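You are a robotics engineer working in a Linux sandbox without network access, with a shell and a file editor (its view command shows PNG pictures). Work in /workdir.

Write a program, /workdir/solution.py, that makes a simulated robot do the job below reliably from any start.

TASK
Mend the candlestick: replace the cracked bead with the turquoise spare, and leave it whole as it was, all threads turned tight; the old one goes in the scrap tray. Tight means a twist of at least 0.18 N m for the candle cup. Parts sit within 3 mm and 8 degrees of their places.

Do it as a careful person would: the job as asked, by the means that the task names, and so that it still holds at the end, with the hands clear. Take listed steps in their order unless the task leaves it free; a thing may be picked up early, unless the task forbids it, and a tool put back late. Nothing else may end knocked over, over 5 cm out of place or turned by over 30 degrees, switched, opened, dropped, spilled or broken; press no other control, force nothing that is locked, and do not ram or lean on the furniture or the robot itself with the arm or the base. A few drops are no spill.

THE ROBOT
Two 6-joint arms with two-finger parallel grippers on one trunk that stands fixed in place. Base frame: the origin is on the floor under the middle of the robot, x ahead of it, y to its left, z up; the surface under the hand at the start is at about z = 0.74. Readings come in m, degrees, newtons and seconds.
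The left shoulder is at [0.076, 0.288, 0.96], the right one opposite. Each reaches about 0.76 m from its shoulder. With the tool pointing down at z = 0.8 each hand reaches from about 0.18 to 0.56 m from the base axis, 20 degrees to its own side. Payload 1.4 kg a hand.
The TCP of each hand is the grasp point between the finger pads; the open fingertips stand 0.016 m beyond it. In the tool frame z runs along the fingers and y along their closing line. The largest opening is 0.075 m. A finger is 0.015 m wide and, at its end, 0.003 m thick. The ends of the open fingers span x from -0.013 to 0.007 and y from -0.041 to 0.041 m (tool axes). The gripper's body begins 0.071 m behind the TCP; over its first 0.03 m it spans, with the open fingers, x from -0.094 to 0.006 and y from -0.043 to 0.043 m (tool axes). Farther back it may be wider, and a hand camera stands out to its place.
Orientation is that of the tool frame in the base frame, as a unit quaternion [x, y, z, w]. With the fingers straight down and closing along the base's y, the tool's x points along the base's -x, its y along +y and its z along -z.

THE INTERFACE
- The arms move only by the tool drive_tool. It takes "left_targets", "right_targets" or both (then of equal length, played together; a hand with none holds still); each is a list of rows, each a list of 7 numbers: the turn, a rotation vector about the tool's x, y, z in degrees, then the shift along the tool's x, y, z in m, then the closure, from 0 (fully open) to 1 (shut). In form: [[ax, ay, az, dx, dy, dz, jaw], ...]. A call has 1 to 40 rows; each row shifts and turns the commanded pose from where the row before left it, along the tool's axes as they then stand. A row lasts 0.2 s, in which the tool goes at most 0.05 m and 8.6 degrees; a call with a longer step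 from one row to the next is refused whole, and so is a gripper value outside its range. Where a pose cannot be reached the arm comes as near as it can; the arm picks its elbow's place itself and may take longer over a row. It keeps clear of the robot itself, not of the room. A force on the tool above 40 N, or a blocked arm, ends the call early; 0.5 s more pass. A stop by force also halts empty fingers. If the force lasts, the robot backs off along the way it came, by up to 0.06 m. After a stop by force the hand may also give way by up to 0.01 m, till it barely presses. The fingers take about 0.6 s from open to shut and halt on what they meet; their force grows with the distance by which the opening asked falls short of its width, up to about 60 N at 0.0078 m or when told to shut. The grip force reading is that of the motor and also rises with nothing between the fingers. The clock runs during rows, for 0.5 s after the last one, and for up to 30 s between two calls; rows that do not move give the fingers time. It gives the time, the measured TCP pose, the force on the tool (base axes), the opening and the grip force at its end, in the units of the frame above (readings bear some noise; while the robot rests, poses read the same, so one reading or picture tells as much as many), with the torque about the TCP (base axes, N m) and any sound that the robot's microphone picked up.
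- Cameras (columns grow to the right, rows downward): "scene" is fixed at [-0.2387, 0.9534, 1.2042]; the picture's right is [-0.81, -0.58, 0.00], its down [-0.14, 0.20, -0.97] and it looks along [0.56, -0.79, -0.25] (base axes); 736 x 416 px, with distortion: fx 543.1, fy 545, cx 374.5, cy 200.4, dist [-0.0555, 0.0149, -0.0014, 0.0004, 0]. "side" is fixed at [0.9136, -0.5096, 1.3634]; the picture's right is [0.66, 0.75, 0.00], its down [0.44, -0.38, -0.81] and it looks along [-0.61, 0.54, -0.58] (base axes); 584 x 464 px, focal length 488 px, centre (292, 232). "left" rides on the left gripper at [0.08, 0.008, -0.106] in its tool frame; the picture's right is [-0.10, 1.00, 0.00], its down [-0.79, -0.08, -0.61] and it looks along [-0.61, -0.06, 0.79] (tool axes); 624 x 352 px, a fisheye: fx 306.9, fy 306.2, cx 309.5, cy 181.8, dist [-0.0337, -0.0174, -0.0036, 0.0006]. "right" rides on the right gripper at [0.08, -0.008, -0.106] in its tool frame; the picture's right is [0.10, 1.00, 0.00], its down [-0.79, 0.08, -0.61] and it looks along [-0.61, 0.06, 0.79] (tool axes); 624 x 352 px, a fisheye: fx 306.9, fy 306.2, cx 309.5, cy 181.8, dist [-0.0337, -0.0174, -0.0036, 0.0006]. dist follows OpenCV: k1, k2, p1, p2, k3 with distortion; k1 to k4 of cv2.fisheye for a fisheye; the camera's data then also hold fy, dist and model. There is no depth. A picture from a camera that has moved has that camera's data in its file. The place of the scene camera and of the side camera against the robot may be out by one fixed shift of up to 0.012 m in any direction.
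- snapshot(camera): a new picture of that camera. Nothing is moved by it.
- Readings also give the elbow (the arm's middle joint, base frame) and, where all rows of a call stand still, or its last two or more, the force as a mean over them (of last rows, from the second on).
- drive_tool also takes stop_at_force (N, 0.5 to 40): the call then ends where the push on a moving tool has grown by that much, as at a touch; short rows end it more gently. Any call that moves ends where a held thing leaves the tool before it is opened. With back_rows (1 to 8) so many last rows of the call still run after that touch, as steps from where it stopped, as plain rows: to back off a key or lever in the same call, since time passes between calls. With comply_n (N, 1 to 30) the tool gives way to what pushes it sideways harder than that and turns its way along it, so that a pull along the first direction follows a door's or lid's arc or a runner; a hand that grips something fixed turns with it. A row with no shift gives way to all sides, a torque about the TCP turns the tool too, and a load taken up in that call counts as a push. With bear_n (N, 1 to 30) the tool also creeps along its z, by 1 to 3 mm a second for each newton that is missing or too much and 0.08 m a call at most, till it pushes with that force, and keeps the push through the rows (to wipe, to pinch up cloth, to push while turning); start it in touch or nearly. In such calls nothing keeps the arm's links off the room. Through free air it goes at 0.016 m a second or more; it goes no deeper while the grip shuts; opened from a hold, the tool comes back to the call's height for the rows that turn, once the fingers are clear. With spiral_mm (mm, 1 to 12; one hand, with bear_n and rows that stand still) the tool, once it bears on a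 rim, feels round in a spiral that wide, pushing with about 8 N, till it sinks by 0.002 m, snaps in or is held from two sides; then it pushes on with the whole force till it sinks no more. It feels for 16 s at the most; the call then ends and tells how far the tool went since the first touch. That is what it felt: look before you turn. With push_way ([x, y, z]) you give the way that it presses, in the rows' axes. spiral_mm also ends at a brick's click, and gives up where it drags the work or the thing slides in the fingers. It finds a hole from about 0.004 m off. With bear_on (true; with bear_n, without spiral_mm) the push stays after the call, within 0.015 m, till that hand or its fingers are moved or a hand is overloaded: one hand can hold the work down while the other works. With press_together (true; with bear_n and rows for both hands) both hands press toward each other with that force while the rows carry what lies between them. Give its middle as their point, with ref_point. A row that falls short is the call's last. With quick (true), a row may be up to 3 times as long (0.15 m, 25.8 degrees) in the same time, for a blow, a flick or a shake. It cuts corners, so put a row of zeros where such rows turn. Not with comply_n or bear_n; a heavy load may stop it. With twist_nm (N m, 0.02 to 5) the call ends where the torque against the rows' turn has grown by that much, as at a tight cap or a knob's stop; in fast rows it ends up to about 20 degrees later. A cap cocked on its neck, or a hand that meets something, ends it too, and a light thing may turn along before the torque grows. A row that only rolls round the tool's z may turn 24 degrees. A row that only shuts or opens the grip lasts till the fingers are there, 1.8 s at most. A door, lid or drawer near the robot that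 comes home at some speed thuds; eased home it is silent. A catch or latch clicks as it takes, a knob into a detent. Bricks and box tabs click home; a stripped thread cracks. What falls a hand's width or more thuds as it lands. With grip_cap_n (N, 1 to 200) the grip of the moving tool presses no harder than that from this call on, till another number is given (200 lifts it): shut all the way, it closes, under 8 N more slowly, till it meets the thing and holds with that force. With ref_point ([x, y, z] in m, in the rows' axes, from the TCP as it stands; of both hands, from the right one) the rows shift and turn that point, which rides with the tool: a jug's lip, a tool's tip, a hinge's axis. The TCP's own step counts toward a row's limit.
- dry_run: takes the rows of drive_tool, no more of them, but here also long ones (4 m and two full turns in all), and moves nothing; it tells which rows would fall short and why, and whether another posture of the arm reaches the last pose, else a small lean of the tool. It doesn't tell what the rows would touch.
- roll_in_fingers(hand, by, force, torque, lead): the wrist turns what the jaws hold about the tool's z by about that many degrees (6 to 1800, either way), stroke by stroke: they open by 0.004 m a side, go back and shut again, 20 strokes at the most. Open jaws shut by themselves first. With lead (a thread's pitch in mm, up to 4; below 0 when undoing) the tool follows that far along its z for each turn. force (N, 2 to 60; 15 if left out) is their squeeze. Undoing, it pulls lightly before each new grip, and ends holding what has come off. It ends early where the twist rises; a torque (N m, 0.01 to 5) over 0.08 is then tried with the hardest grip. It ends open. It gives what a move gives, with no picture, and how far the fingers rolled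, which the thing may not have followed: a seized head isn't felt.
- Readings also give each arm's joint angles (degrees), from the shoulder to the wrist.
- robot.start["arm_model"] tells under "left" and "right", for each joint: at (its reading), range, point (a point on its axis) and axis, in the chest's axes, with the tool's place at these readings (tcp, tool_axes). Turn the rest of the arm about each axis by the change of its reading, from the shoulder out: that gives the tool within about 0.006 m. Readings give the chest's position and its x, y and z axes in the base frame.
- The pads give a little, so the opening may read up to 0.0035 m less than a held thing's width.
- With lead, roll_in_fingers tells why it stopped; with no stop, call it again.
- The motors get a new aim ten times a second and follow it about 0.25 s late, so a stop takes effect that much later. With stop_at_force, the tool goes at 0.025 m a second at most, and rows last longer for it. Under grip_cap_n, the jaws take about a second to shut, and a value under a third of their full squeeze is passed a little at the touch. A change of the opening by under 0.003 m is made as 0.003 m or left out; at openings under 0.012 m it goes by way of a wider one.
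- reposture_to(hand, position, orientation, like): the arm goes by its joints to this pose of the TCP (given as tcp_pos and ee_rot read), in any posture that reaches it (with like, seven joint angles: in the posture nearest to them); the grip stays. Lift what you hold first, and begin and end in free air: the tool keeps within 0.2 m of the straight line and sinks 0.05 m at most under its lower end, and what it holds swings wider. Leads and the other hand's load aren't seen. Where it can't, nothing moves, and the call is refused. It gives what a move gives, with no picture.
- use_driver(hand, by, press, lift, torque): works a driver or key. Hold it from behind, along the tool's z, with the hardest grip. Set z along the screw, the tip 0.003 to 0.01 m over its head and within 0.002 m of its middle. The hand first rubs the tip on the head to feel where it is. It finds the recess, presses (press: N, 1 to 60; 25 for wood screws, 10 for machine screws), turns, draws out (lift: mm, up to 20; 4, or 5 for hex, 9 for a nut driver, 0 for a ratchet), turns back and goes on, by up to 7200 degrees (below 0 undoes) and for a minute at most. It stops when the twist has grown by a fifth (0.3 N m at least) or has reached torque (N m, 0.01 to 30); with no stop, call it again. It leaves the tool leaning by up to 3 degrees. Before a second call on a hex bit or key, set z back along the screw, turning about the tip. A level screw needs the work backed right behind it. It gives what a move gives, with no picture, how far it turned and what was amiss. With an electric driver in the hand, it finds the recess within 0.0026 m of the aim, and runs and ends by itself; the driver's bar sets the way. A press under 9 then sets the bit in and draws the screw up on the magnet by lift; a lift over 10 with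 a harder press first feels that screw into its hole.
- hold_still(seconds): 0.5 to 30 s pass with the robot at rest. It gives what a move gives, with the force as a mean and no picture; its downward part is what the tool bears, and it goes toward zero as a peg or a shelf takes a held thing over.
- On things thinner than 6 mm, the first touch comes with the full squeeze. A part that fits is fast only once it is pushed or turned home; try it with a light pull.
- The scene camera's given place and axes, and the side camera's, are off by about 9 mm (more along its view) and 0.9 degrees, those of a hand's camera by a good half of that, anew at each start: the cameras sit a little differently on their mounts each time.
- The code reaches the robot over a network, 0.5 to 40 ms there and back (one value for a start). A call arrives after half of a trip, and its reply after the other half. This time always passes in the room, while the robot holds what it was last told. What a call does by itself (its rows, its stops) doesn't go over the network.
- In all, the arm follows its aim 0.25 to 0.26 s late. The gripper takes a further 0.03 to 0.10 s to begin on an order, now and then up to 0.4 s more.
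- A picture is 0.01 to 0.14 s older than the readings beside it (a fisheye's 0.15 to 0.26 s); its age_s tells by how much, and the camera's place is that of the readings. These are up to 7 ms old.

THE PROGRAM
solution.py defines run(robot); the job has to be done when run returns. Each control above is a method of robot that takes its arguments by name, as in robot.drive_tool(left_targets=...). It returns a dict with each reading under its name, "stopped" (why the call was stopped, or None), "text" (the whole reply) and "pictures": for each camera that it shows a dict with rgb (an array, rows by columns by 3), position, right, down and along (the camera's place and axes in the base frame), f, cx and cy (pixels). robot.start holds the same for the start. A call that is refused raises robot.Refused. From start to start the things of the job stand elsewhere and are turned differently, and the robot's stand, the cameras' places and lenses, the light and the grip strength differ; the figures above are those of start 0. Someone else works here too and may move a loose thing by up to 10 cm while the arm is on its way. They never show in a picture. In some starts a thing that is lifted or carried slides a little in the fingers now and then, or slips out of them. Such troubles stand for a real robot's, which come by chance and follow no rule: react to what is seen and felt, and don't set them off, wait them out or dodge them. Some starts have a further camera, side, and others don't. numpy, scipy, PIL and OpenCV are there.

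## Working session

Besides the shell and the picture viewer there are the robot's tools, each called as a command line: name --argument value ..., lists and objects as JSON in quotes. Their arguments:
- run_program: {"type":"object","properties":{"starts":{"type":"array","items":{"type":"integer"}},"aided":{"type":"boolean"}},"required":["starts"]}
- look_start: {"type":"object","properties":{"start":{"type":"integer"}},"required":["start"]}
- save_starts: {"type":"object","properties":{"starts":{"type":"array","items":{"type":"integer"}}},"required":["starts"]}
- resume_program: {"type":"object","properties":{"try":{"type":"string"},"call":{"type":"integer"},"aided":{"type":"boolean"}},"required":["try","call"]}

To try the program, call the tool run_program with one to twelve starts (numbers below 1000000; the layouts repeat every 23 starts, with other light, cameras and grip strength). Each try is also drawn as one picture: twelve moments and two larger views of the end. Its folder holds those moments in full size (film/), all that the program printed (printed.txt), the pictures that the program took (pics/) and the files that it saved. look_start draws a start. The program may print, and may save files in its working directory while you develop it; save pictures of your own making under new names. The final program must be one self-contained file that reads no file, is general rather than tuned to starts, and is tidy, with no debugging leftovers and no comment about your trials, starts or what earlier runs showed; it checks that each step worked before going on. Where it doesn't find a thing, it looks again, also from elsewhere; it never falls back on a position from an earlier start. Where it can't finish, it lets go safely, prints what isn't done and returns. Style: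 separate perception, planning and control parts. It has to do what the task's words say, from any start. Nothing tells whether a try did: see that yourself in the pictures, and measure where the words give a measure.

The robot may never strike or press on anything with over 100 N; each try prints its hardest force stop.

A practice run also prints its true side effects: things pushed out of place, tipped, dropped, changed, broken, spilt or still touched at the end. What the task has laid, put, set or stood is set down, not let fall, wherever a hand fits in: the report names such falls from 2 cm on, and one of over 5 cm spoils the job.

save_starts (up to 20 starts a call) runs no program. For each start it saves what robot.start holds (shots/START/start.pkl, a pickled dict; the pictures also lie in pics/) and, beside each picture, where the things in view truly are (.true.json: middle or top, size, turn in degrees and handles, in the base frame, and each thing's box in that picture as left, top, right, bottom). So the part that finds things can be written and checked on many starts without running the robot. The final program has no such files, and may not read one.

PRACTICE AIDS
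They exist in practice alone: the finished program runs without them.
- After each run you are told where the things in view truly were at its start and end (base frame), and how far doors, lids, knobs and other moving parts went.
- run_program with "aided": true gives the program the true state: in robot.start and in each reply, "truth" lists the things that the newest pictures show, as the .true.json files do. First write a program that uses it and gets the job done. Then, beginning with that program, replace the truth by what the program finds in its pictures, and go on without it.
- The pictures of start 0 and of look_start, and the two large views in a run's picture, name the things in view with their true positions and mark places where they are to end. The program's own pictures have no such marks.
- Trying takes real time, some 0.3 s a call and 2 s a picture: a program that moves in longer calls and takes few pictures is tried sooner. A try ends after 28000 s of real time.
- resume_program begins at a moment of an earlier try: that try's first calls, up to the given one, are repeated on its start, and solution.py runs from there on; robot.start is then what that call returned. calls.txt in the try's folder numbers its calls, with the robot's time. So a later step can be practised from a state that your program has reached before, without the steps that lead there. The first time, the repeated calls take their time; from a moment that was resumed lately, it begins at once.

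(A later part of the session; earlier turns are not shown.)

run_program --starts '[185,188,191,201,202]' --aided true

```text
start 185: the program ran to its end; ended at 1239 s after 698 calls; force stops 0; side effects: none; picture: runs/033_start185/film.png
truly, at the start (base frame, m): candlestick foot middle [0.501, -0.128, 0.814], turned 61.0 degrees; brass spacer middle [0.501, -0.128, 0.78], turned 61.0 degrees; lapis globe middle [0.501, -0.128, 0.804], turned 61.0 degrees; turquoise spare middle [0.416, -0.306, 0.759], turned 85.0 degrees; howlite rondelle middle [0.501, -0.128, 0.86], turned 61.0 degrees; drip pan middle [0.501, -0.128, 0.873], turned 61.0 degrees; candle cup middle [0.501, -0.128, 0.896], turned 61.0 degrees; cracked bead middle [0.501, -0.128, 0.838], turned 61.0 degrees; scrap tray top [0.348, 0.113, 0.744], turned -113.0 degrees; scrap tray middle [0.348, 0.113, 0.755], turned -113.0 degrees; polishing cloth middle [0.53, 0.45, 0.758], its own corners [[0.582, 0.526, 0.741], [0.531, 0.533, 0.748], [0.507, 0.356, 0.741], [0.613, 0.436, 0.753]], 29% lying open; malachite spare middle [0.411, -0.369, 0.756], turned 85.0 degrees; spares dish middle [0.411, -0.365, 0.746], turned -95.0 degrees; amethyst spare middle [0.406, -0.429, 0.756], turned 85.0 degrees
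truly, at the end (base frame, m): candlestick foot middle [0.498, -0.13, 0.814], turned 68.0 degrees; brass spacer middle [0.498, -0.13, 0.78], turned 68.0 degrees; lapis globe middle [0.498, -0.131, 0.804], turned 67.0 degrees; turquoise spare middle [0.497, -0.131, 0.838], turned -38.0 degrees; howlite rondelle middle [0.498, -0.13, 0.86], turned 69.0 degrees; drip pan middle [0.499, -0.13, 0.873], turned -122.0 degrees; candle cup middle [0.276, -0.11, 0.754], turned 76.0 degrees; cracked bead middle [0.346, 0.11, 0.759], turned 61.0 degrees; scrap tray top [0.348, 0.113, 0.744], turned -113.0 degrees; malachite spare middle [0.418, -0.372, 0.756], turned 116.0 degrees; amethyst spare middle [0.416, -0.433, 0.756], turned 88.0 degrees; spares dish middle [0.413, -0.358, 0.746], turned -96.0 degrees; polishing cloth middle [0.53, 0.45, 0.758], its own corners [[0.582, 0.526, 0.741], [0.531, 0.533, 0.748], [0.507, 0.356, 0.741], [0.613, 0.436, 0.753]], 29% lying open; scrap tray middle [0.348, 0.113, 0.755], turned -113.0 degrees
Setback: test drop of cup.
Setback: test drop of pan.
Setback: test drop of bead.
Setback: test drop of spare.
Setback: stopped in row 7 (right hand): the held thing left the tool; the commanded pose is now the measured one.
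Setback: test drop of rondelle.
Setback: the drip pan isn't on its seat.
Setback: a pose is out of reach.
Setback: the candle cup doesn't stand where it was set down.
Setback: stopped in row 7 (right hand): the held thing left the tool; the commanded pose is now the measured one.
Setback: a pose is out of reach.
Setback: a pose is out of reach.
NOT FINISHED a pose is out of reach
Not done: fit the candle cup; tighten the candle cup.
calls 698 pics 180 cpu 102

start 188: the program ran to its end; ended at 1030 s after 584 calls; force stops 0; side effects: cracked bead was dropped, not set down; picture: runs/033_start188/film.png
truly, at the start (base frame, m): candlestick foot middle [0.473, -0.21, 0.814], turned 98.0 degrees; brass spacer middle [0.473, -0.21, 0.78], turned 98.0 degrees; lapis globe middle [0.473, -0.21, 0.804], turned 98.0 degrees; turquoise spare middle [0.369, -0.408, 0.759], turned 94.0 degrees; howlite rondelle middle [0.473, -0.21, 0.86], turned 98.0 degrees; drip pan middle [0.473, -0.21, 0.873], turned 98.0 degrees; candle cup middle [0.473, -0.21, 0.896], turned 98.0 degrees; cracked bead middle [0.473, -0.21, 0.838], turned 98.0 degrees; scrap tray top [0.278, -0.016, 0.744], turned -123.0 degrees; polishing cloth middle [0.48, 0.35, 0.758], its own corners [[0.532, 0.426, 0.741], [0.481, 0.433, 0.748], [0.457, 0.256, 0.741], [0.563, 0.336, 0.753]], 29% lying open; malachite spare middle [0.373, -0.472, 0.756], turned 94.0 degrees; spares dish middle [0.373, -0.468, 0.746], turned -86.0 degrees; scrap tray middle [0.278, -0.016, 0.755], turned -123.0 degrees; amethyst spare middle [0.378, -0.532, 0.756], turned 94.0 degrees; candlestick leaflet middle [0.647, -0.235, 0.873], turned -90.0 degrees
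truly, at the end (base frame, m): candlestick foot middle [0.472, -0.21, 0.814], turned 98.0 degrees; brass spacer middle [0.473, -0.21, 0.78], turned 98.0 degrees; lapis globe middle [0.472, -0.21, 0.804], turned 98.0 degrees; turquoise spare middle [0.472, -0.21, 0.838], turned -135.0 degrees; howlite rondelle middle [0.472, -0.21, 0.86], turned 98.0 degrees; drip pan middle [0.472, -0.21, 0.873], turned -174.0 degrees; candle cup middle [0.472, -0.21, 0.902], turned -166.0 degrees; cracked bead middle [0.253, 0.008, 0.762], turned 81.0 degrees; scrap tray top [0.277, -0.013, 0.744], turned -122.0 degrees; malachite spare middle [0.373, -0.472, 0.756], turned 94.0 degrees; spares dish middle [0.373, -0.468, 0.746], turned -86.0 degrees; amethyst spare middle [0.378, -0.532, 0.756], turned 94.0 degrees; polishing cloth middle [0.48, 0.35, 0.758], its own corners [[0.532, 0.426, 0.741], [0.481, 0.433, 0.748], [0.457, 0.256, 0.741], [0.563, 0.336, 0.753]], 29% lying open; candlestick leaflet middle [0.647, -0.235, 0.873], turned -90.0 degrees
Setback: stopped in row 5 (right hand): the held thing left the tool; the commanded pose is now the measured one.
Setback: test drop of pan.
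Setback: test drop of bead.
Setback: stopped in row 8 (right hand): the held thing left the tool; the commanded pose is now the measured one.
Setback: test drop of spare.
Setback: test drop of rondelle.
Setback: test drop of cup.
Setback: the candle cup isn't on its seat.
Setback: the candle cup doesn't show on the rod.
Setback: the candle cup doesn't show on the rod.
Setback: the candlestick wasn't in its place.
Setback: the candlestick wasn't in its place.
Setback: the candle cup doesn't show on the rod.
NOT FINISHED the candle cup doesn't show on the rod
Not done: tighten the candle cup.
calls 584 pics 163 cpu 70

start 191: the program ran to its end; ended at 1006 s after 502 calls; force stops 0; side effects: cracked bead on the floor; cracked bead was dropped, not set down; picture: runs/033_start191/film.png
truly, at the start (base frame, m): candlestick foot middle [0.457, -0.047, 0.814], turned 129.0 degrees; brass spacer middle [0.457, -0.047, 0.78], turned 129.0 degrees; lapis globe middle [0.457, -0.047, 0.804], turned 129.0 degrees; turquoise spare middle [0.441, -0.259, 0.759], turned 97.0 degrees; howlite rondelle middle [0.457, -0.047, 0.86], turned 129.0 degrees; drip pan middle [0.457, -0.047, 0.873], turned 129.0 degrees; candle cup middle [0.457, -0.047, 0.896], turned 129.0 degrees; cracked bead middle [0.457, -0.047, 0.838], turned 129.0 degrees; scrap tray top [0.5, 0.152, 0.744], turned -82.0 degrees; scrap tray middle [0.5, 0.152, 0.755], turned -82.0 degrees; malachite spare middle [0.449, -0.323, 0.756], turned 97.0 degrees; spares dish middle [0.449, -0.319, 0.746], turned -83.0 degrees; polishing cloth middle [0.58, 0.5, 0.758], its own corners [[0.632, 0.576, 0.741], [0.581, 0.583, 0.748], [0.557, 0.406, 0.741], [0.663, 0.486, 0.753]], 29%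 lying open; amethyst spare middle [0.456, -0.382, 0.756], turned 97.0 degrees
truly, at the end (base frame, m): candlestick foot middle [0.456, -0.053, 0.814], turned 139.0 degrees; brass spacer middle [0.456, -0.053, 0.78], turned 139.0 degrees; lapis globe middle [0.456, -0.053, 0.804], turned 139.0 degrees; turquoise spare middle [0.441, -0.259, 0.759], turned 97.0 degrees; howlite rondelle middle [0.301, -0.048, 0.747], turned 152.0 degrees; drip pan middle [0.319, -0.189, 0.746], turned 131.0 degrees; candle cup middle [0.494, -0.112, 0.754], turned 13.0 degrees; cracked bead middle [0.139, 0.368, 0.015], turned -78.0 degrees; scrap tray top [0.5, 0.152, 0.744], turned -82.0 degrees; amethyst spare middle [0.456, -0.382, 0.756], turned 97.0 degrees; malachite spare middle [0.449, -0.323, 0.756], turned 97.0 degrees; spares dish middle [0.449, -0.319, 0.746], turned -83.0 degrees; polishing cloth middle [0.58, 0.5, 0.758], its own corners [[0.632, 0.576, 0.741], [0.581, 0.583, 0.748], [0.557, 0.406, 0.741], [0.663, 0.486, 0.753]], 29% lying open; scrap tray middle [0.5, 0.152, 0.755], turned -82.0 degrees
Setback: the candle cup doesn't show on the rod.
Setback: test drop of pan.
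Setback: test drop of bead.
Setback: the cracked bead can't be found.
Setback: the cracked bead can't be found.
Setback: the cracked bead can't be found.
NOT FINISHED the cracked bead can't be found
Not done: put the cracked bead into the scrap tray; fit the turquoise spare; fit the rondelle; fit the drip pan; fit the candle cup; tighten the candle cup.
calls 502 pics 166 cpu 54

start 201: the program ran to its end; ended at 1136 s after 464 calls; force stops 0; side effects: candle cup on the floor; picture: runs/033_start201/film.png
truly, at the start (base frame, m): candlestick foot middle [0.476, -0.108, 0.814], turned 172.0 degrees; brass spacer middle [0.476, -0.108, 0.78], turned 172.0 degrees; lapis globe middle [0.476, -0.108, 0.804], turned 172.0 degrees; turquoise spare middle [0.526, -0.26, 0.759], turned 75.0 degrees; howlite rondelle middle [0.476, -0.108, 0.86], turned 172.0 degrees; drip pan middle [0.476, -0.108, 0.873], turned 172.0 degrees; candle cup middle [0.476, -0.108, 0.896], turned 172.0 degrees; cracked bead middle [0.476, -0.108, 0.838], turned 172.0 degrees; scrap tray top [0.479, 0.175, 0.744], turned -68.0 degrees; scrap tray middle [0.479, 0.175, 0.755], turned -68.0 degrees; malachite spare middle [0.509, -0.321, 0.756], turned 75.0 degrees; spares dish middle [0.51, -0.318, 0.746], turned -105.0 degrees; amethyst spare middle [0.493, -0.379, 0.756], turned 75.0 degrees
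truly, at the end (base frame, m): candlestick foot middle [0.473, -0.113, 0.814], turned 179.0 degrees; brass spacer middle [0.473, -0.113, 0.78], turned 179.0 degrees; lapis globe middle [0.473, -0.113, 0.804], turned 179.0 degrees; turquoise spare middle [0.526, -0.26, 0.759], turned 75.0 degrees; howlite rondelle middle [0.473, -0.112, 0.86], turned 179.0 degrees; drip pan middle [0.474, -0.113, 0.873], turned 178.0 degrees; candle cup middle [0.078, -0.367, 0.018], turned -103.0 degrees; cracked bead middle [0.473, -0.113, 0.838], turned 179.0 degrees; scrap tray top [0.479, 0.175, 0.744], turned -68.0 degrees; amethyst spare middle [0.493, -0.379, 0.756], turned 75.0 degrees; malachite spare middle [0.509, -0.321, 0.756], turned 75.0 degrees; spares dish middle [0.51, -0.318, 0.746], turned -105.0 degrees; scrap tray middle [0.479, 0.175, 0.755], turned -68.0 degrees; polishing cloth middle [0.63, 0.5, 0.758], its own corners [[0.682, 0.576, 0.741], [0.631, 0.583, 0.748], [0.607, 0.406, 0.741], [0.713, 0.486, 0.753]], 29% lying open
Setback: test drop of cup.
Setback: the candle cup can't be found.
Setback: the candle cup can't be found.
Setback: the candle cup can't be found.
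NOT FINISHED the candle cup can't be found
Not done: put the cracked bead into the scrap tray; fit the turquoise spare; fit the candle cup; tighten the candle cup.
calls 464 pics 161 cpu 192

start 202: the program ran to its end; ended at 1279 s after 710 calls; force stops 0; side effects: cracked bead was dropped, not set down; picture: runs/033_start202/film.png
truly, at the start (base frame, m): candlestick foot middle [0.327, -0.093, 0.814], turned 93.0 degrees; brass spacer middle [0.327, -0.093, 0.78], turned 93.0 degrees; lapis globe middle [0.327, -0.093, 0.804], turned 93.0 degrees; turquoise spare middle [0.449, -0.261, 0.759], turned 88.0 degrees; howlite rondelle middle [0.327, -0.093, 0.86], turned 93.0 degrees; drip pan middle [0.327, -0.093, 0.873], turned 93.0 degrees; candle cup middle [0.327, -0.093, 0.896], turned 93.0 degrees; cracked bead middle [0.327, -0.093, 0.838], turned 93.0 degrees; scrap tray top [0.374, 0.154, 0.744], turned -90.0 degrees; scrap tray middle [0.374, 0.154, 0.755], turned -90.0 degrees; malachite spare middle [0.447, -0.325, 0.756], turned 88.0 degrees; spares dish middle [0.447, -0.321, 0.746], turned -92.0 degrees; amethyst spare middle [0.445, -0.385, 0.756], turned 88.0 degrees; polishing cloth middle [0.53, 0.5, 0.758], its own corners [[0.582, 0.576, 0.741], [0.531, 0.583, 0.748], [0.507, 0.406, 0.741], [0.613, 0.486, 0.753]], 29% lying open
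truly, at the end (base frame, m): candlestick foot middle [0.323, -0.094, 0.814], turned 60.0 degrees; brass spacer middle [0.322, -0.094, 0.78], turned 60.0 degrees; lapis globe middle [0.322, -0.094, 0.804], turned 60.0 degrees; turquoise spare middle [0.322, -0.094, 0.838], turned 38.0 degrees; howlite rondelle middle [0.323, -0.094, 0.86], turned 62.0 degrees; drip pan middle [0.322, -0.094, 0.873], turned 63.0 degrees; candle cup middle [0.323, -0.094, 0.896], turned 37.0 degrees; cracked bead middle [0.409, 0.203, 0.761], turned 100.0 degrees; scrap tray top [0.381, 0.166, 0.744], turned -91.0 degrees; amethyst spare middle [0.445, -0.385, 0.756], turned 88.0 degrees; malachite spare middle [0.447, -0.325, 0.756], turned 88.0 degrees; spares dish middle [0.447, -0.321, 0.746], turned -92.0 degrees; scrap tray middle [0.381, 0.166, 0.755], turned -91.0 degrees; polishing cloth middle [0.53, 0.5, 0.758], its own corners [[0.582, 0.576, 0.741], [0.531, 0.583, 0.748], [0.507, 0.406, 0.741], [0.613, 0.486, 0.753]], 29% lying open
Setback: test drop of cup.
Setback: test drop of pan.
Setback: test drop of bead.
Setback: test drop of spare.
Setback: test drop of rondelle.
Setback: test drop of cup.
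The candle cup is tightened with about 0.25 N m.
DONE
calls 710 pics 169 cpu 70
```

```bash
cd /workdir && wc -l src/*.py dev/hook.py && cat dev/build.sh && ls runs | tail -20 && cat src/e_job.py
```

```text
   155 src/a_base.py
   462 src/b_see.py
   117 src/c_plan.py
   327 src/c_plan2.py
   218 src/d_arm.py
   689 src/e_job.py
   147 dev/hook.py
  2115 total
#!/bin/sh
# usage: build.sh            -> final;  build.sh dev [checkpoint]
cd /workdir
cat src/a_base.py src/b_see.py src/c_plan.py src/c_plan2.py src/d_arm.py src/e_job.py > solution.py
if [ "$1" = dev ]; then
  if [ -n "$2" ]; then sed "s#^RESUME = None#RESUME = '/workdir/$2'#" dev/hook.py >> solution.py; else cat dev/hook.py >> solution.py; fi
fi
python3 -c "exec(open('solution.py').read())"
031_start161
031_start163
031_start164
031_start169
031_start170
031_start172
031_start174
031_start177
031_start179
031_start180
031_start183
032_start184
032_start195
032_start197
032_start200
033_start185
033_start188
033_start191
033_start201
033_start202


# ======================================================================================
# Control: the job
# ======================================================================================

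CARRY_GRIP, TURN_GRIP, HARDEST_GRIP = 45, 20, 200      # newtons
PITCH = 1 * MM
TIGHT = 0.25            # N m: more than asked, since the twist is only reckoned, yet safe for the thread
BARELY_TIGHT = 0.2      # N m: enough where the foot or the fingers keep slipping sooner
PRESS = 12.0            # N: keeps the foot from spinning while the cup is forced

# Wished views of the candlestick for calibration: swing, tilt (degrees), distance back, height.
CALIBRATION_VIEWS = [(0, 15, 0.12, 0.26), (0, 12, 0.04, 0.24), (50, 12, 0.03, 0.22), (-50, 12, 0.03, 0.22),
                     (-20, 15, 0.15, 0.14), (25, 10, 0.15, 0.11), (0, 12, 0.02, 0.21)]


class Moved(Trouble):
    """A thing isn't where the present plan has it."""


class TwistGauge:
    """Smooths the wrist's readings into the twist on the cup. The first ones, of the free cup, give the friction."""

    def __init__(self):
        self.readings, self.twists = [], [0.0]

    def add(self, reading):
        self.readings.append(reading)
        friction = np.clip(np.median(self.readings[:25]), 0.02, 0.14) if len(self.readings) > 8 else 0.08
        self.twists.append(np.sum(self.readings[-3:]) / 3 - friction)

    @property
    def peak(self):
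        return max(self.twists)


class Job:
    def __init__(self, robot):
        self.robot = robot
        self.arms = [Arm(robot, side) for side in ("left", "right")]    # the first works on the candlestick
        self.arm = self.arms[0]             # the one that is in use
        self.scene = Scene()
        self.part = self.held = None        # what that arm holds, and its pose in the tool frame
        self.held_score = 0.0               # the score of the fit that gave this pose
        self.seated_gap = None              # how the gap under the tight cup reads in the pictures
        self.scrapped = self.tight = False
        self.failures = Counter()           # (part, site) -> how often that move has gone wrong

    def mend(self):
        """Do the next due step till none is left. After a mishap, find out how things stand and go on."""
        self.survey()
        setbacks, doubtful = Counter(), None
        while not self.tight:
            part, site = self.next_move()
            try:
                if doubtful is not None:
                    self.recover(doubtful)
                    doubtful = None
                elif part in self.scene.stack and site == "rod":
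                    self.tighten()
                else:
                    self.transfer(part, site)
            except Trouble as trouble:
                setbacks[re.sub(r"\d", "", str(trouble))] += 0.4 if isinstance(trouble, Moved) else 1
                if max(setbacks.values()) > 3.9 or sum(setbacks.values()) > 20:
                    raise
                print(f"Setback: {trouble}.")
                if doubtful is None and not isinstance(trouble, Moved):
                    doubtful = part
                    self.failures[part, site] += 1
        self.inspect()

    def next_move(self):
        """The part to handle next, and where it is to go: onto the "table", into the "tray" or onto the "rod"."""
        stack = self.scene.stack
        if self.scrapped:
            return MENDED[min(len(stack), len(MENDED) - 1)], "rod"
        part = self.part or (stack[-1] if CRACKED in stack else CRACKED)
        return part, "tray" if part is CRACKED else "table"

    # ---- Getting about ----

    def travel(self, goal):
        arm = self.arm
        arm.follow(plan_route(arm, self.scene, goal, hand_balls(arm.opening, self.part, self.held)))

    def view(self, target, swing=0, tilt=12, back=0.06, height=0.2):
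        """Go where the camera sees the target and take a picture; None if there is no such place."""
        pose = plan_view(self.arm, self.scene, target, swing * DEG, tilt * DEG, back, height)
        if pose is None:
            return None
        self.travel(pose)
        return self.arm.snapshot()

    def rest(self):
        arm = self.arm
        yaw = np.sign(arm.chain.base[1]) * 20 * DEG
        self.travel(frame([*(arm.chain.base + heading(yaw) * 0.24)[:2], 1.02], attitude(yaw, 8 * DEG)))

    def use(self, arm):
        if arm is not self.arm:
            self.rest()
            self.arm = arm
        if not arm.calibrated:
            self.calibrate_arm()

    def sweep(self):
        """Pictures of the table all round the arm in use."""
        base = self.arm.chain.base * [1, 1, 0] + UP * self.scene.table_z
        for radius, tilt, back in ((0.38, 3, 0.1), (0.52, 15, 0.14), (0.25, -14, 0.02)):
            for inward in (15, 45, -15):
                picture = self.view(base + heading(-np.sign(base[1]) * inward * DEG) * radius, 0, tilt, back, 0.24)
                if picture is not None:
                    yield picture

    def circle(self, place):
        """Pictures of a place on the table from several sides."""
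        for swing in (0, 50, -50):
            picture = self.view(place, swing, 4, 0.06, 0.19)
            if picture is not None:
                yield picture

    def fixed_pictures(self):
        return [Picture(self.robot.snapshot(camera=name)["pictures"][name])
                for name in self.robot.start["pictures"] if name not in ("left", "right")]

    # ---- Finding things ----

    def survey(self):
        """Find the candlestick, choose and calibrate the arm for it, and find all else that the job needs."""
        scene = self.scene
        pictures = [arm.snapshot() for arm in self.arms] + self.fixed_pictures()
        fits = [find_candlestick(picture, scene.stack, TABLE_Z, 4 * DEG if picture.fisheye else 1.5 * DEG)
                for picture in pictures]
        places = [apply(fit.pose, fit.pivot) for fit in fits if fit is not None]
        if places:
            scene.foot = np.r_[np.median(places, axis=0)[:2], TABLE_Z]
        else:
            self.search_candlestick()
        self.arms.sort(key=lambda arm: flat_distance(arm.chain.base, scene.foot))
        self.arm = self.arms[1]
        self.use(self.arms[0])
        self.map_table()
        if scene.tray is None:
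            self.search_tray()
        if SPARE not in scene.loose:
            self.search(SPARE, None)

    def search_candlestick(self):
        first = self.arm
        for self.arm in self.arms if self.part is None and not first.calibrated else [first]:
            for picture in self.sweep():
                if self.part is not None:
                    hide_parts(picture, [self.part], self.arm.pose @ self.held)
                fit = find_candlestick(picture, with_rod(self.scene.stack), self.scene.table_z,
                                       (1 if self.arm.calibrated else 4) * DEG)
                if fit is not None:
                    self.scene.foot = np.r_[apply(fit.pose, fit.pivot)[:2], self.scene.table_z]
                    return
            self.rest()
        raise Trouble("the candlestick can't be found")

    def measure_mount(self):
        """Find how the camera sits on the hand from the look of the fingers."""
        arm, results = self.arm, []
        for swing in (0, 40, -40):
            self.view(self.scene.foot + UP * 0.065, swing, 15, 0.12, 0.26)
            shots = []
            for opening in (0.025, 0.05, MAX_OPENING):
                arm.set_opening(opening)
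                arm.stay(1)
                shots.append((arm.snapshot(), arm.opening))
            results.append(fit_mount(shots, arm.mount))
            if results[-1][1] > 0.5:
                break
        arm.set_mount(max(results, key=lambda result: result[1])[0])

    def calibrate_arm(self):
        """Learn the errors of the arm in use from views of the candlestick."""
        arm, scene = self.arm, self.scene
        shared_foot = scene.foot if any(other.calibrated for other in self.arms) else None
        self.measure_mount()
        for _ in range(4):
            arm.chain, sightings, misfits = arm.nominal.with_errors(Chain.USUAL), [], [np.inf]
            for wish in CALIBRATION_VIEWS:
                picture = self.view(scene.foot + UP * 0.065, *wish)
                doubt = (1.5 if sightings else 4) * DEG
                fit = picture and find_candlestick(picture, with_rod(scene.stack), scene.table_z, doubt)
                if fit is None:
                    continue
                if len(sightings) > 1 and flat_distance(apply(fit.pose, fit.pivot), scene.foot) > 0.03:
                    arm.chain, sightings = arm.nominal.with_errors(Chain.USUAL), []     # it has been moved
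                sightings.append((arm.q, arm.slack, fit._replace(pose=inverse(picture.pose) @ fit.pose)))
                arm.chain, scene.foot, misfits = calibrate(arm.chain, arm.mount, sightings, scene.foot)
                arm.calibrated = len(sightings) > 3
            if len(sightings) >= 5 and max(misfits) < 3:
                break
            arm.calibrated = False
            if not sightings:
                self.search_candlestick()
        else:
            raise Trouble(f"the {arm.side} arm couldn't be calibrated")
        if shared_foot is not None:         # bring this arm into the other's frame
            shift = (shared_foot - scene.foot) * (1 if flat_distance(shared_foot, scene.foot) < 0.06 else UP)
            arm.chain, scene.foot = arm.chain.shifted(shift), scene.foot + shift

    def map_table(self):
        """Note where the table is bare, and where the tray and the spare are if they show."""
        arm, scene = self.arm, self.scene
        base = np.r_[arm.chain.base[:2], scene.table_z]
        pictures = [self.view(base + heading(arm.chain.bearing(scene.foot) + turn * DEG) * 0.38, 0, 2, 0.11, 0.23)
                    for turn in (-5, 25, -35, -60) * np.sign(-base[1:2])]
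        pictures = [picture for picture in pictures if picture is not None]
        for picture in pictures:
            scene.note_bare(picture)
            self.note_tray(picture)
        for place in agreed_places([self.sightings(picture, SPARE) for picture in pictures], 0.58)[:1]:
            scene.loose[SPARE] = place

    def note_tray(self, picture, least=0.5):
        pose, score = find_tray(picture, self.scene.table_z)
        if score > least:
            self.scene.tray = pose
        return score > least

    def sightings(self, picture, part):
        """Fits of what may be this loose part, leaving out the things known to be something else."""
        scene = self.scene
        hide_parts(picture, with_rod(scene.stack), frame(scene.foot))
        others = [(place, 0.02) for other, place in scene.loose.items() if other is not part]
        if part is SPARE and self.scrapped:
            self.note_tray(picture)
            others.append((scene.tray[:3, 3], 0.06))
        return [fit for fit in find_loose(picture, part, scene.table_z, 0.0 if picture.fisheye else 1.5 * DEG)
                if all(flat_distance(fit.pose[:3, 3], place) > radius for place, radius in others)]

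    def search(self, part, near):
        """Look for a loose part, first round the place where it was, then all over the table."""
        self.arm.set_opening(MAX_OPENING)
        for arm in sorted(self.arms, key=lambda arm: arm is not self.arm):
            self.use(arm)
            examined = []
            for picture in itertools.chain([] if near is None else self.circle(near), self.sweep()):
                for fit in sorted(self.sightings(picture, part), key=lambda fit: -fit.score):
                    place = part.footing(fit.pose)
                    if all(flat_distance(place, other) > 0.03 for other in examined):
                        examined.append(place)
                        if self.examine(part, place):
                            return
        raise Trouble(f"the {part.name} can't be found")

    def examine(self, part, place):
        """Look whether the part really is at this place and, if so, note how it lies."""
        pictures = list(self.circle(place))
        places = agreed_places([[fit for fit in self.sightings(picture, part) if flat_distance(fit.pose[:3, 3], place) < 0.06]
                                for picture in pictures], 0.5 if part.tumbles else 0.58)
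        for picture in pictures:
            self.scene.note_bare(picture)
        if places:
            pose = resting_pose(pictures, part, places[0] + UP * part.height / 2) if part.tumbles else frame(places[0])
            self.scene.loose[part], self.scene.axes[part] = part.footing(pose), pose[:3, 2]
        return bool(places)

    def search_tray(self):
        if any(self.note_tray(picture, 0.4) for picture in self.fixed_pictures()):
            return
        for arm in sorted(self.arms, key=lambda arm: arm is not self.arm)[:1 if self.part else 2]:
            self.use(arm)
            if any(self.note_tray(picture) for picture in self.sweep()):
                return
        raise Trouble("the scrap tray can't be found")

    def see_candlestick(self, picture, stack=None):
        """The place of the foot as seen from close by. Raises Moved if it stands elsewhere."""
        scene = self.scene
        parts = with_rod(stack or scene.stack)
        fit = fit_parts(picture, parts, frame(scene.foot), 8, 0.5 * DEG, 2 * MM)
        if fit.score < 0.5:
            fit = find_candlestick(picture, parts, scene.table_z, 0.7 * DEG)
        if fit is None:
            self.withdraw()
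            self.search_candlestick()
            raise Moved("the candlestick wasn't in its place")
        foot = apply(fit.pose, UP * ROD_TOP) - UP * ROD_TOP
        shift = flat_distance(foot, scene.foot)
        scene.foot = np.r_[foot[:2], scene.table_z]
        if shift > 0.012:
            raise Moved("the candlestick has been moved")
        return foot

    def see_held(self, picture):
        """Check how the part sits in the fingers, and hide it in the picture."""
        arm, part = self.arm, self.part
        if arm.opening < part.height * 0.6:
            raise Trouble(f"the {part.name} has slipped out of the fingers")
< truncated lines 334-426 >
...            raise Moved(f"the {part.name} wasn't as expected")
            shift = apply(fit.pose, fit.pivot) - apply(guess, fit.pivot)
            scene.loose[part] = spot.place + shift
            if np.linalg.norm(shift[:2]) > 0.012:
                raise Moved(f"the {part.name} is a little way off")
            spot = spot._replace(place=scene.loose[part])
            arm.move(raised(spot_pose(part, plan.held, spot), height), 0.012)
        self.take(part, stance(part, spot), spot_pose(part, plan.held, spot))
        del scene.loose[part]
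        scene.axes.pop(part, None)
        arm.move(raised(arm.pose, HOVER["table"]), 0.012)
        self.see_held(arm.snapshot())

    def set_down(self, spot):
        arm, scene, part = self.arm, self.scene, self.part
        self.travel(raised(spot_pose(part, self.held, spot), HOVER[spot.site]))
        picture = self.see_held(arm.snapshot())
        if spot.site == "tray":
            expected = scene.tray[:3, 3]
            if not self.note_tray(picture, 0.35):
                scene.tray = None
                raise Moved("the tray wasn't in its place")
            if flat_distance(scene.tray[:3, 3], expected) > 0.008:
                raise Moved("the tray is a little way off")
        else:
            under = flat_distance(CELLS, spot.place) < part.radius + 0.008
            if np.nansum(clutter(picture, scene.table_z)[under]) > 0.3 * under.sum():
                scene.bare[flat_distance(CELLS, spot.place) < 0.04] = 0
                raise Moved("something lies where the part was to go")
        tool = spot_pose(part, self.held, spot)
        arm.move(raised(tool, 8 * MM), 0.012)
        for depth in (3, 7, 11, 15):         # go down till the table holds the hand back
            arm.move(raised(tool, -depth * MM), 4 * MM, learn=False)
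            if arm.position[2] > tool[2, 3] - (depth - 2) * MM:
                break
        scene.loose[part] = part.footing(arm.pose @ self.held)
        self.let_go()
        arm.move(raised(arm.pose, HOVER[spot.site] + 5 * MM), 0.012)
        fit = fit_loose(arm.snapshot(), part, frame(scene.loose[part]))
        if fit.score < 0.35 or (spot.site == "table" and abs(spot.lean) > 25 * DEG):
            raise Trouble(f"the {part.name} doesn't stand where it was set down")
        scene.loose[part] = apply(fit.pose, fit.pivot) - fit.pivot
        self.scrapped |= part is CRACKED and scene.in_tray(scene.loose[part])

    def reach_for(self, part, held, yaw):
        """Bring the open fingers round the topmost part on the rod; gives the part's place."""
        arm, scene = self.arm, self.scene
        clear = max(ROD_TOP - part.seat, part.height) + (0.018 if part is CUP else 0.012)
        self.travel(raised(tool_pose(held, scene.foot + UP * part.seat, yaw), clear))
        arm.set_opening(2 * part.radius + 0.016)
        for _ in range(2):
            place = self.see_candlestick(arm.snapshot()) + UP * part.seat
            arm.move(tool_pose(held, place, yaw), 0.012)
        return place

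    def take_off(self, part, plan):
        """Lift the topmost part off the rod."""
        arm, scene = self.arm, self.scene
        place = self.reach_for(part, plan.held, plan.taking.yaw)
        if part is CUP:
            self.unscrew(plan.held)
        else:
            self.take(part, frame(place), tool_pose(plan.held, place, plan.taking.yaw))
        scene.stack.pop()
        underside = (arm.pose @ self.held)[2, 3]
        arm.rise(scene.foot[2] + ROD_TOP + HOVER["rod"] - underside, 6 * MM)
        self.see_candlestick(self.see_held(arm.snapshot()))

    def miss(self, gap):
        """The shift that would bring the held part's hole to this height over the rod's tip."""
        foot = self.see_candlestick(self.see_held(self.arm.snapshot()))
        return foot + UP * (ROD_TOP + gap) - (self.arm.pose @ self.held)[:3, 3]

    def thread(self, yaw, aside):
        """Aim the held part's hole at the rod's tip, or this far aside, and dip it; tells whether it went on."""
        arm, gap, dip = self.arm, 3.5 * MM, 5.5 * MM
        shift = self.miss(gap + 3 * MM)
        arm.move(tool_pose(self.held, (arm.pose @ self.held)[:3, 3] + shift, yaw), 8 * MM)
        for _ in range(10):
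            shift = self.miss(gap)
            drift = arm.shoulder_way()[:2] * (gap + 1 * MM - shift[2])
            if abs(shift[2]) > 2 * MM:
                arm.sink(-shift[2])
            elif np.linalg.norm(shift[:2] + aside[:2] + drift) > 0.7 * MM:
                arm.nudge(shift[:2] + aside[:2] + drift)
            else:
                break
        shift[2] -= gap
        for _ in range(2):
            arm.sink(dip - shift[2])
            shift = self.miss(0.0)
            if shift[2] > 1.8 * MM and np.linalg.norm(shift[:2]) < 2.5 * MM:
                return True
        arm.sink(-0.012)
        return False

    def put_on(self, yaw):
        """Thread the held part onto the rod and lower it to its seat."""
        arm, scene, part = self.arm, self.scene, self.part
        self.travel(tool_pose(self.held, scene.foot + UP * (ROD_TOP + HOVER["rod"]), yaw))
        if not any(self.thread(yaw, heading(yaw) * aside * MM) for aside in (0, 0, 1.8, -1.8, 0)):
            raise Trouble(f"the {part.name} won't go onto the rod")
        if part is CUP:
            self.start_thread()
        else:
            start = (arm.pose @ self.held)[2, 3] - scene.foot[2]
            for height in np.linspace(start, part.seat - 1 * MM, int((start - part.seat) / 0.014) + 2)[1:]:
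                arm.move(frame(scene.foot + UP * height - (arm.pose @ self.held)[:3, 3]) @ arm.pose, 5 * MM, learn=False)
                if (arm.pose @ self.held)[2, 3] - scene.foot[2] > height + 7 * MM:
                    raise Trouble(f"the {part.name} doesn't slide down the rod")
        self.let_go()
        scene.stack.append(part)
        self.withdraw()
        if abs(self.see_gap(arm.snapshot(), part)) > (9 if part is CUP else 3.5) * MM:
            raise Trouble(f"the {part.name} isn't on its seat")

    # ---- The cup's thread ----

    def line_up(self, held, yaw):
        """Swing the open hand round the cup to this heading, ready to grip; gives the gap under the cup."""
        arm, scene = self.arm, self.scene
        arm.swing(scene.foot, yaw - tool_heading(arm.pose))
        gap = self.see_gap(arm.snapshot(), CUP)
        if not -2.5 * MM < gap < 9 * MM:
            raise Trouble("the candle cup doesn't show on the rod")
        if self.seated_gap is None:
            self.seated_gap = np.clip(gap, -1 * MM, 1 * MM)
        arm.settle(tool_pose(held, scene.foot + UP * (CUP.seat + gap), yaw), 1.2 * MM, 1.8 * MM, 3)
        return gap - self.seated_gap

    def bear_down(self, press):
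        """Grip the cup hard and press on it; gives the function that then turns it through angles counted from here."""
        arm = self.arm
        arm.grip(HARDEST_GRIP)
        start = arm.pose
        arm.send(np.linspace(arm.command, arm.pushing(arm.q, press), 4)[1:])

        def turn_to(*angles):
            path = arm.trace([turn_about(self.scene.foot, UP * angle) @ start for angle in angles])
            arm.send([arm.pushing(q, press) for q in path + path[-1:]])
        return turn_to

    def force_down(self, span, press, gauge):
        """One pressed stroke in small steps, till the cup is tight; tells whether the foot or the fingers slipped."""
        turn_to, turn, strained = self.bear_down(press), 0.0, 0
        while turn < span and gauge.peak < TIGHT and strained < 20:
            turn += (2 if gauge.peak > 0.06 else 5) * DEG
            turn_to(-turn)
            gauge.add(self.arm.torque[2])
            strained += gauge.twists[-1] > 0.12
        self.arm.relax()
        return strained >= 20

    def lift_cup(self, gap):
        """Pull gently on the gripped cup, which stood this far over its seat; tells whether it came off."""
        arm, scene = self.arm, self.scene
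        arm.grip(CARRY_GRIP)
        height = arm.position[2]
        arm.bring_to(height + 6 * MM)
        lifted = self.see_gap(arm.snapshot(), CUP, 3 * MM + arm.position[2] - height)
        if lifted - self.seated_gap < gap + 2 * MM:
            arm.bring_to(height)
            return False
        pose = frame(scene.foot + UP * (CUP.seat + min(lifted, gap + arm.position[2] - height + 2 * MM)))
        self.part, self.held, self.held_score = CUP, inverse(arm.pose) @ pose, 0.8
        return True

    def unscrew(self, held):
        """Turn the cup till it is free of its thread; ends holding it."""
        arm, scene = self.arm, self.scene
        low, high = stroke_ends(arm, scene, held, scene.foot + UP * CUP.seat)
        lead = PITCH * (high - low) / (2 * np.pi)
        gaps, still_to_turn = [], 1.7 * MM      # counted from where the cup is nearly off
        for _ in range(int(12 * MM / lead)):
            gaps.append(self.line_up(held, low))
            turn = high - tool_heading(arm.pose)
            if gaps[-1] < 4 * MM:
                self.bear_down(PRESS)(*np.linspace(0, turn, 28)[1:])
                arm.relax()
            else:
                arm.grip(TURN_GRIP)
                arm.swing(scene.foot, turn, lead)
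            still_to_turn -= lead * (gaps[-1] > 4.8 * MM)
            if still_to_turn < 0:
                if self.lift_cup(max(gaps[-3:])):
                    return
                still_to_turn = 0.6 * MM
            arm.set_opening(0.045)
        raise Trouble("the candle cup doesn't come off")

    def start_thread(self):
        """Give the cup, held on the rod's tip, its first turn."""
        arm, scene = self.arm, self.scene
        low, _ = stroke_ends(arm, scene, self.held, scene.foot + UP * (CUP.seat + 6 * MM))
        arm.swing(scene.foot, min(low - tool_heading(arm.pose), 0.0), -0.5 * MM)

    def tighten(self):
        """Screw the cup down, and force it once it is near its seat."""
        self.use(self.arms[0])
        arm, scene = self.arm, self.scene
        _, held, spot = next(grips(self.arms, scene, CUP, scene.foot + UP * CUP.seat, "rod"), [None] * 3)
        if held is None:
            raise Trouble("the hand can't reach the candle cup")
        self.reach_for(CUP, held, spot.yaw)
        low, high = stroke_ends(arm, scene, held, scene.foot + UP * CUP.seat)
        lead = PITCH * (high - low) / (2 * np.pi)
        gauge, slips = TwistGauge(), 0
        for stroke in range(int(12 * 2 * np.pi / (high - low))):
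            gap = self.line_up(held, high)
            if gauge.readings or min(gap, 7.5 * MM - stroke * lead) < lead + 0.7 * MM:
                slips += self.force_down(high - low, PRESS + 3 * min(slips, 2), gauge)
            else:
                arm.grip(TURN_GRIP)
                arm.swing(scene.foot, low - high, -lead - 0.7 * MM)
            arm.set_opening(0.045)
            if gauge.peak >= (TIGHT if slips < 3 else BARELY_TIGHT):
                break
        else:
            raise Trouble("the candle cup doesn't get tight")
        self.withdraw()
        if self.see_gap(arm.snapshot(), CUP) - self.seated_gap > 2.5 * MM:
            self.transfer(CUP, "table")
            raise Trouble("the candle cup jammed above its seat")
        print(f"The candle cup is tightened with about {gauge.peak:.2f} N m.")
        self.tight = True

    # ---- Mishaps and the end ----

    def withdraw(self):
        """Raise the hand straight up, clear of the candlestick if it is there, else of the table's things."""
        arm, scene = self.arm, self.scene
        top = max(ROD_TOP, scene.stack[-1].seat + scene.stack[-1].height + (6 * MM if CUP in scene.stack else 0))
        lowest = arm.position[2] - FINGER_REACH - (0 if self.part is None else 0.01)
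        near = flat_distance(arm.position, scene.foot) < 0.04
        height = scene.table_z + (top + 0.012 if near else HOVER["table"]) - lowest
        if height > 2 * MM:
            arm.rise(height)

    def get_clear(self):
        """Take the hand away from what it was doing, with the part if that is still in the fingers."""
        arm, scene = self.arm, self.scene
        arm.stay(4)
        if self.part is not None and arm.opening < self.part.height * 0.6:
            self.part = self.held = None
        if self.part is None:
            arm.set_opening(arm.opening + 0.012)
        elif self.part is CUP and np.linalg.norm((arm.pose @ self.held)[:3, 3] - scene.foot - UP * ROD_TOP) < 8 * MM:
            if not self.lift_cup(7 * MM):       # its thread has caught
                self.let_go()
                scene.stack.append(CUP)
        self.withdraw()

    def recover(self, part):
        """After a mishap with this part: set it down if it is still held, else find out where it is."""
        scene, last = self.scene, self.scene.loose.get(part, self.arm.position)
        self.get_clear()
        if self.part is not None:
            self.transfer(self.part, "table")
            return
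        below = [other for other in scene.stack if other is not part]
        if flat_distance(last, scene.foot) < 0.05 or part in scene.stack:
            self.use(self.arms[0])
            self.arm.set_opening(MAX_OPENING)
            picture = self.view(scene.foot + UP * 0.1, 0, 12, 0.04, 0.24)
            if picture is not None and self.see_gap(picture, part) < (9 if part is CUP else 4.5) * MM:
                scene.stack = below + [part]
                return
        scene.stack = below
        scene.loose.pop(part, None)
        self.search(part, np.r_[last[:2], scene.table_z])
        self.scrapped |= part is CRACKED and scene.in_tray(scene.loose[part])

    def inspect(self):
        """Take a last look at the whole candlestick, and leave the hands clear of it."""
        picture = self.view(self.scene.foot + UP * 0.08, 0, 15, 0.1, 0.25)
        whole = picture is None or find_candlestick(picture, MENDED, self.scene.table_z, 1 * DEG) is not None
        self.rest()
        if not whole:
            raise Trouble("the candlestick doesn't look whole")

    def give_up(self):
        """Put down what is held, take the hand away, and tell what is left to do."""
        for step in (self.get_clear, lambda: self.part and self.transfer(self.part, "table"), self.rest):
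            try:
                step()
            except (Trouble, self.robot.Refused) as trouble:
                print(f"While letting go: {trouble}.")
        left = ["put the cracked bead into the scrap tray"] * (not self.scrapped)
        left += [f"fit the {part.name}" for part in MENDED if part not in self.scene.stack]
        left += ["tighten the candle cup"] * (not self.tight)
        print("Not done: " + ("; ".join(left) or "the final check") + ".")


def run(robot):
    job = Job(robot)
    try:
        job.mend()
        print("The candlestick is mended and the cracked bead is in the scrap tray.")
    except (Trouble, robot.Refused) as trouble:
        print(f"Giving up: {trouble}.")
        job.give_up()
```

```bash
cd /workdir && sed -n 283,392p src/e_job.py
```

```text
            self.search_candlestick()
            raise Moved("the candlestick wasn't in its place")
        foot = apply(fit.pose, UP * ROD_TOP) - UP * ROD_TOP
        shift = flat_distance(foot, scene.foot)
        scene.foot = np.r_[foot[:2], scene.table_z]
        if shift > 0.012:
            raise Moved("the candlestick has been moved")
        return foot

    def see_held(self, picture):
        """Check how the part sits in the fingers, and hide it in the picture."""
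        arm, part = self.arm, self.part
        if arm.opening < part.height * 0.6:
            raise Trouble(f"the {part.name} has slipped out of the fingers")
        guess = arm.pose @ self.held
        fit, as_before = fit_held(picture, part, guess, arm.pose), support(picture, part, guess)
        clear_view = fit.score > 0.85 * self.held_score
        if fit.score > 0.3 and (clear_view or fit.score > as_before + 0.15):
            rolled = angle_between(fit.pose[:3, 2], guess[:3, 2]) > 5 * DEG
            middle = apply(fit.pose, fit.pivot)
            if not (clear_view or rolled):      # a poor fit tells the part's direction, but not its distance
                middle = on_upright(picture, middle, apply(guess, fit.pivot))
            self.held = inverse(arm.pose) @ frame(middle, (fit.pose if rolled else guess)[:3, :3]) @ frame(-fit.pivot)
            self.held_score = max(fit.score, self.held_score)
        elif as_before < 0.12:
            raise Trouble(f"the {part.name} doesn't show in the fingers")
        hide_parts(picture, [part], arm.pose @ self.held)
        return picture

    def see_gap(self, picture, part, lifted=0.0):
        """How far the part stands over its seat at the top of the stack; infinite if it doesn't show there."""
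        guess = frame(self.scene.foot + UP * (part.seat + (3 * MM if part is CUP else 0) + lifted))
        fit = fit_parts(picture, [part], guess, 10, 0.7 * DEG, 4 * MM, 2 * MM)
        if fit.score > 0.3:
            hide_parts(picture, [part], fit.pose)
        foot = self.see_candlestick(picture, [other for other in self.scene.stack if other is not part])
        middle = on_upright(picture, apply(fit.pose, fit.pivot), foot)
        return middle[2] - fit.pivot[2] - foot[2] - part.seat if fit.score > 0.3 else np.inf

    # ---- Moving parts ----

    def plan(self, part, site):
        """Plan the part's next move; if there seems to be none, take a better look at the table."""
        try:
            return plan_transfer(self.arms, self.scene, part, site, self.failures[part, site])
        except Trouble:
            self.arm.set_opening(MAX_OPENING)
            for picture in self.sweep():
                self.scene.note_bare(picture)
                self.note_tray(picture)
            return plan_transfer(self.arms, self.scene, part, site, self.failures[part, site])

    def transfer(self, part, site):
        """Make one move of the part toward the site."""
        scene, stops = self.scene, None
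        if site == "tray" and scene.tray is None:
            self.search_tray()
        if self.part is None:
            if part not in scene.stack and part not in scene.loose:
                self.search(part, None)
            self.use(self.plan(part, site).arm)
            plan = self.plan(part, site)        # calibration may have changed the arm's reach
            self.use(plan.arm)
            if part in scene.stack:
                self.take_off(part, plan)
            else:
                self.pick_up(part, plan)
            site = plan.leaving.site
            stops = [plan.leaving.place] if site == "table" else None
        elif site == "rod" and self.arm is not self.arms[0]:
            site = "table"
        leaving = (plan_leaving(self.arm, scene, part, self.held, site, stops)
                   or plan_leaving(self.arm, scene, part, self.held, "table"))
        if leaving is None:
            raise Trouble(f"there is no place for the {part.name}")
        if leaving.site == "rod":
            self.put_on(leaving.yaw)
        else:
            self.set_down(leaving)

    def take(self, part, pose, tool):
        """Shut the fingers on the part that stands at this pose."""
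        arm = self.arm
        arm.settle(tool)
        arm.grip(CARRY_GRIP)
        if abs(arm.opening - 2 * part.radius + 2.2 * MM) > 3 * MM:
            raise Trouble(f"the fingers missed the {part.name}")
        self.part, self.held, self.held_score = part, inverse(arm.pose) @ pose, 0.0
        self.held[1, 3] = -self.held[1, 2] * part.waist

    def let_go(self):
        self.arm.relax()
        self.arm.set_opening(self.arm.opening + 0.014)
        self.part = self.held = None

    def pick_up(self, part, plan):
        arm, scene, spot = self.arm, self.scene, plan.taking
        self.travel(raised(spot_pose(part, plan.held, spot), HOVER["table"]))
        arm.set_opening(2 * part.radius + 0.012)
        for height in (0.02, 0.0):
            guess = stance(part, spot)
            fit = fit_loose(arm.snapshot(), part, guess, 2.5 * MM)
            tipped = part not in scene.axes and angle_between(fit.pose[:3, 2], UP) > 22 * DEG
            if fit.score < 0.38 or tipped:
                self.withdraw()
                self.search(part, scene.loose.pop(part))
                raise Moved(f"the {part.name} wasn't as expected")
            shift = apply(fit.pose, fit.pivot) - apply(guess, fit.pivot)
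            scene.loose[part] = spot.place + shift
            if np.linalg.norm(shift[:2]) > 0.012:
```

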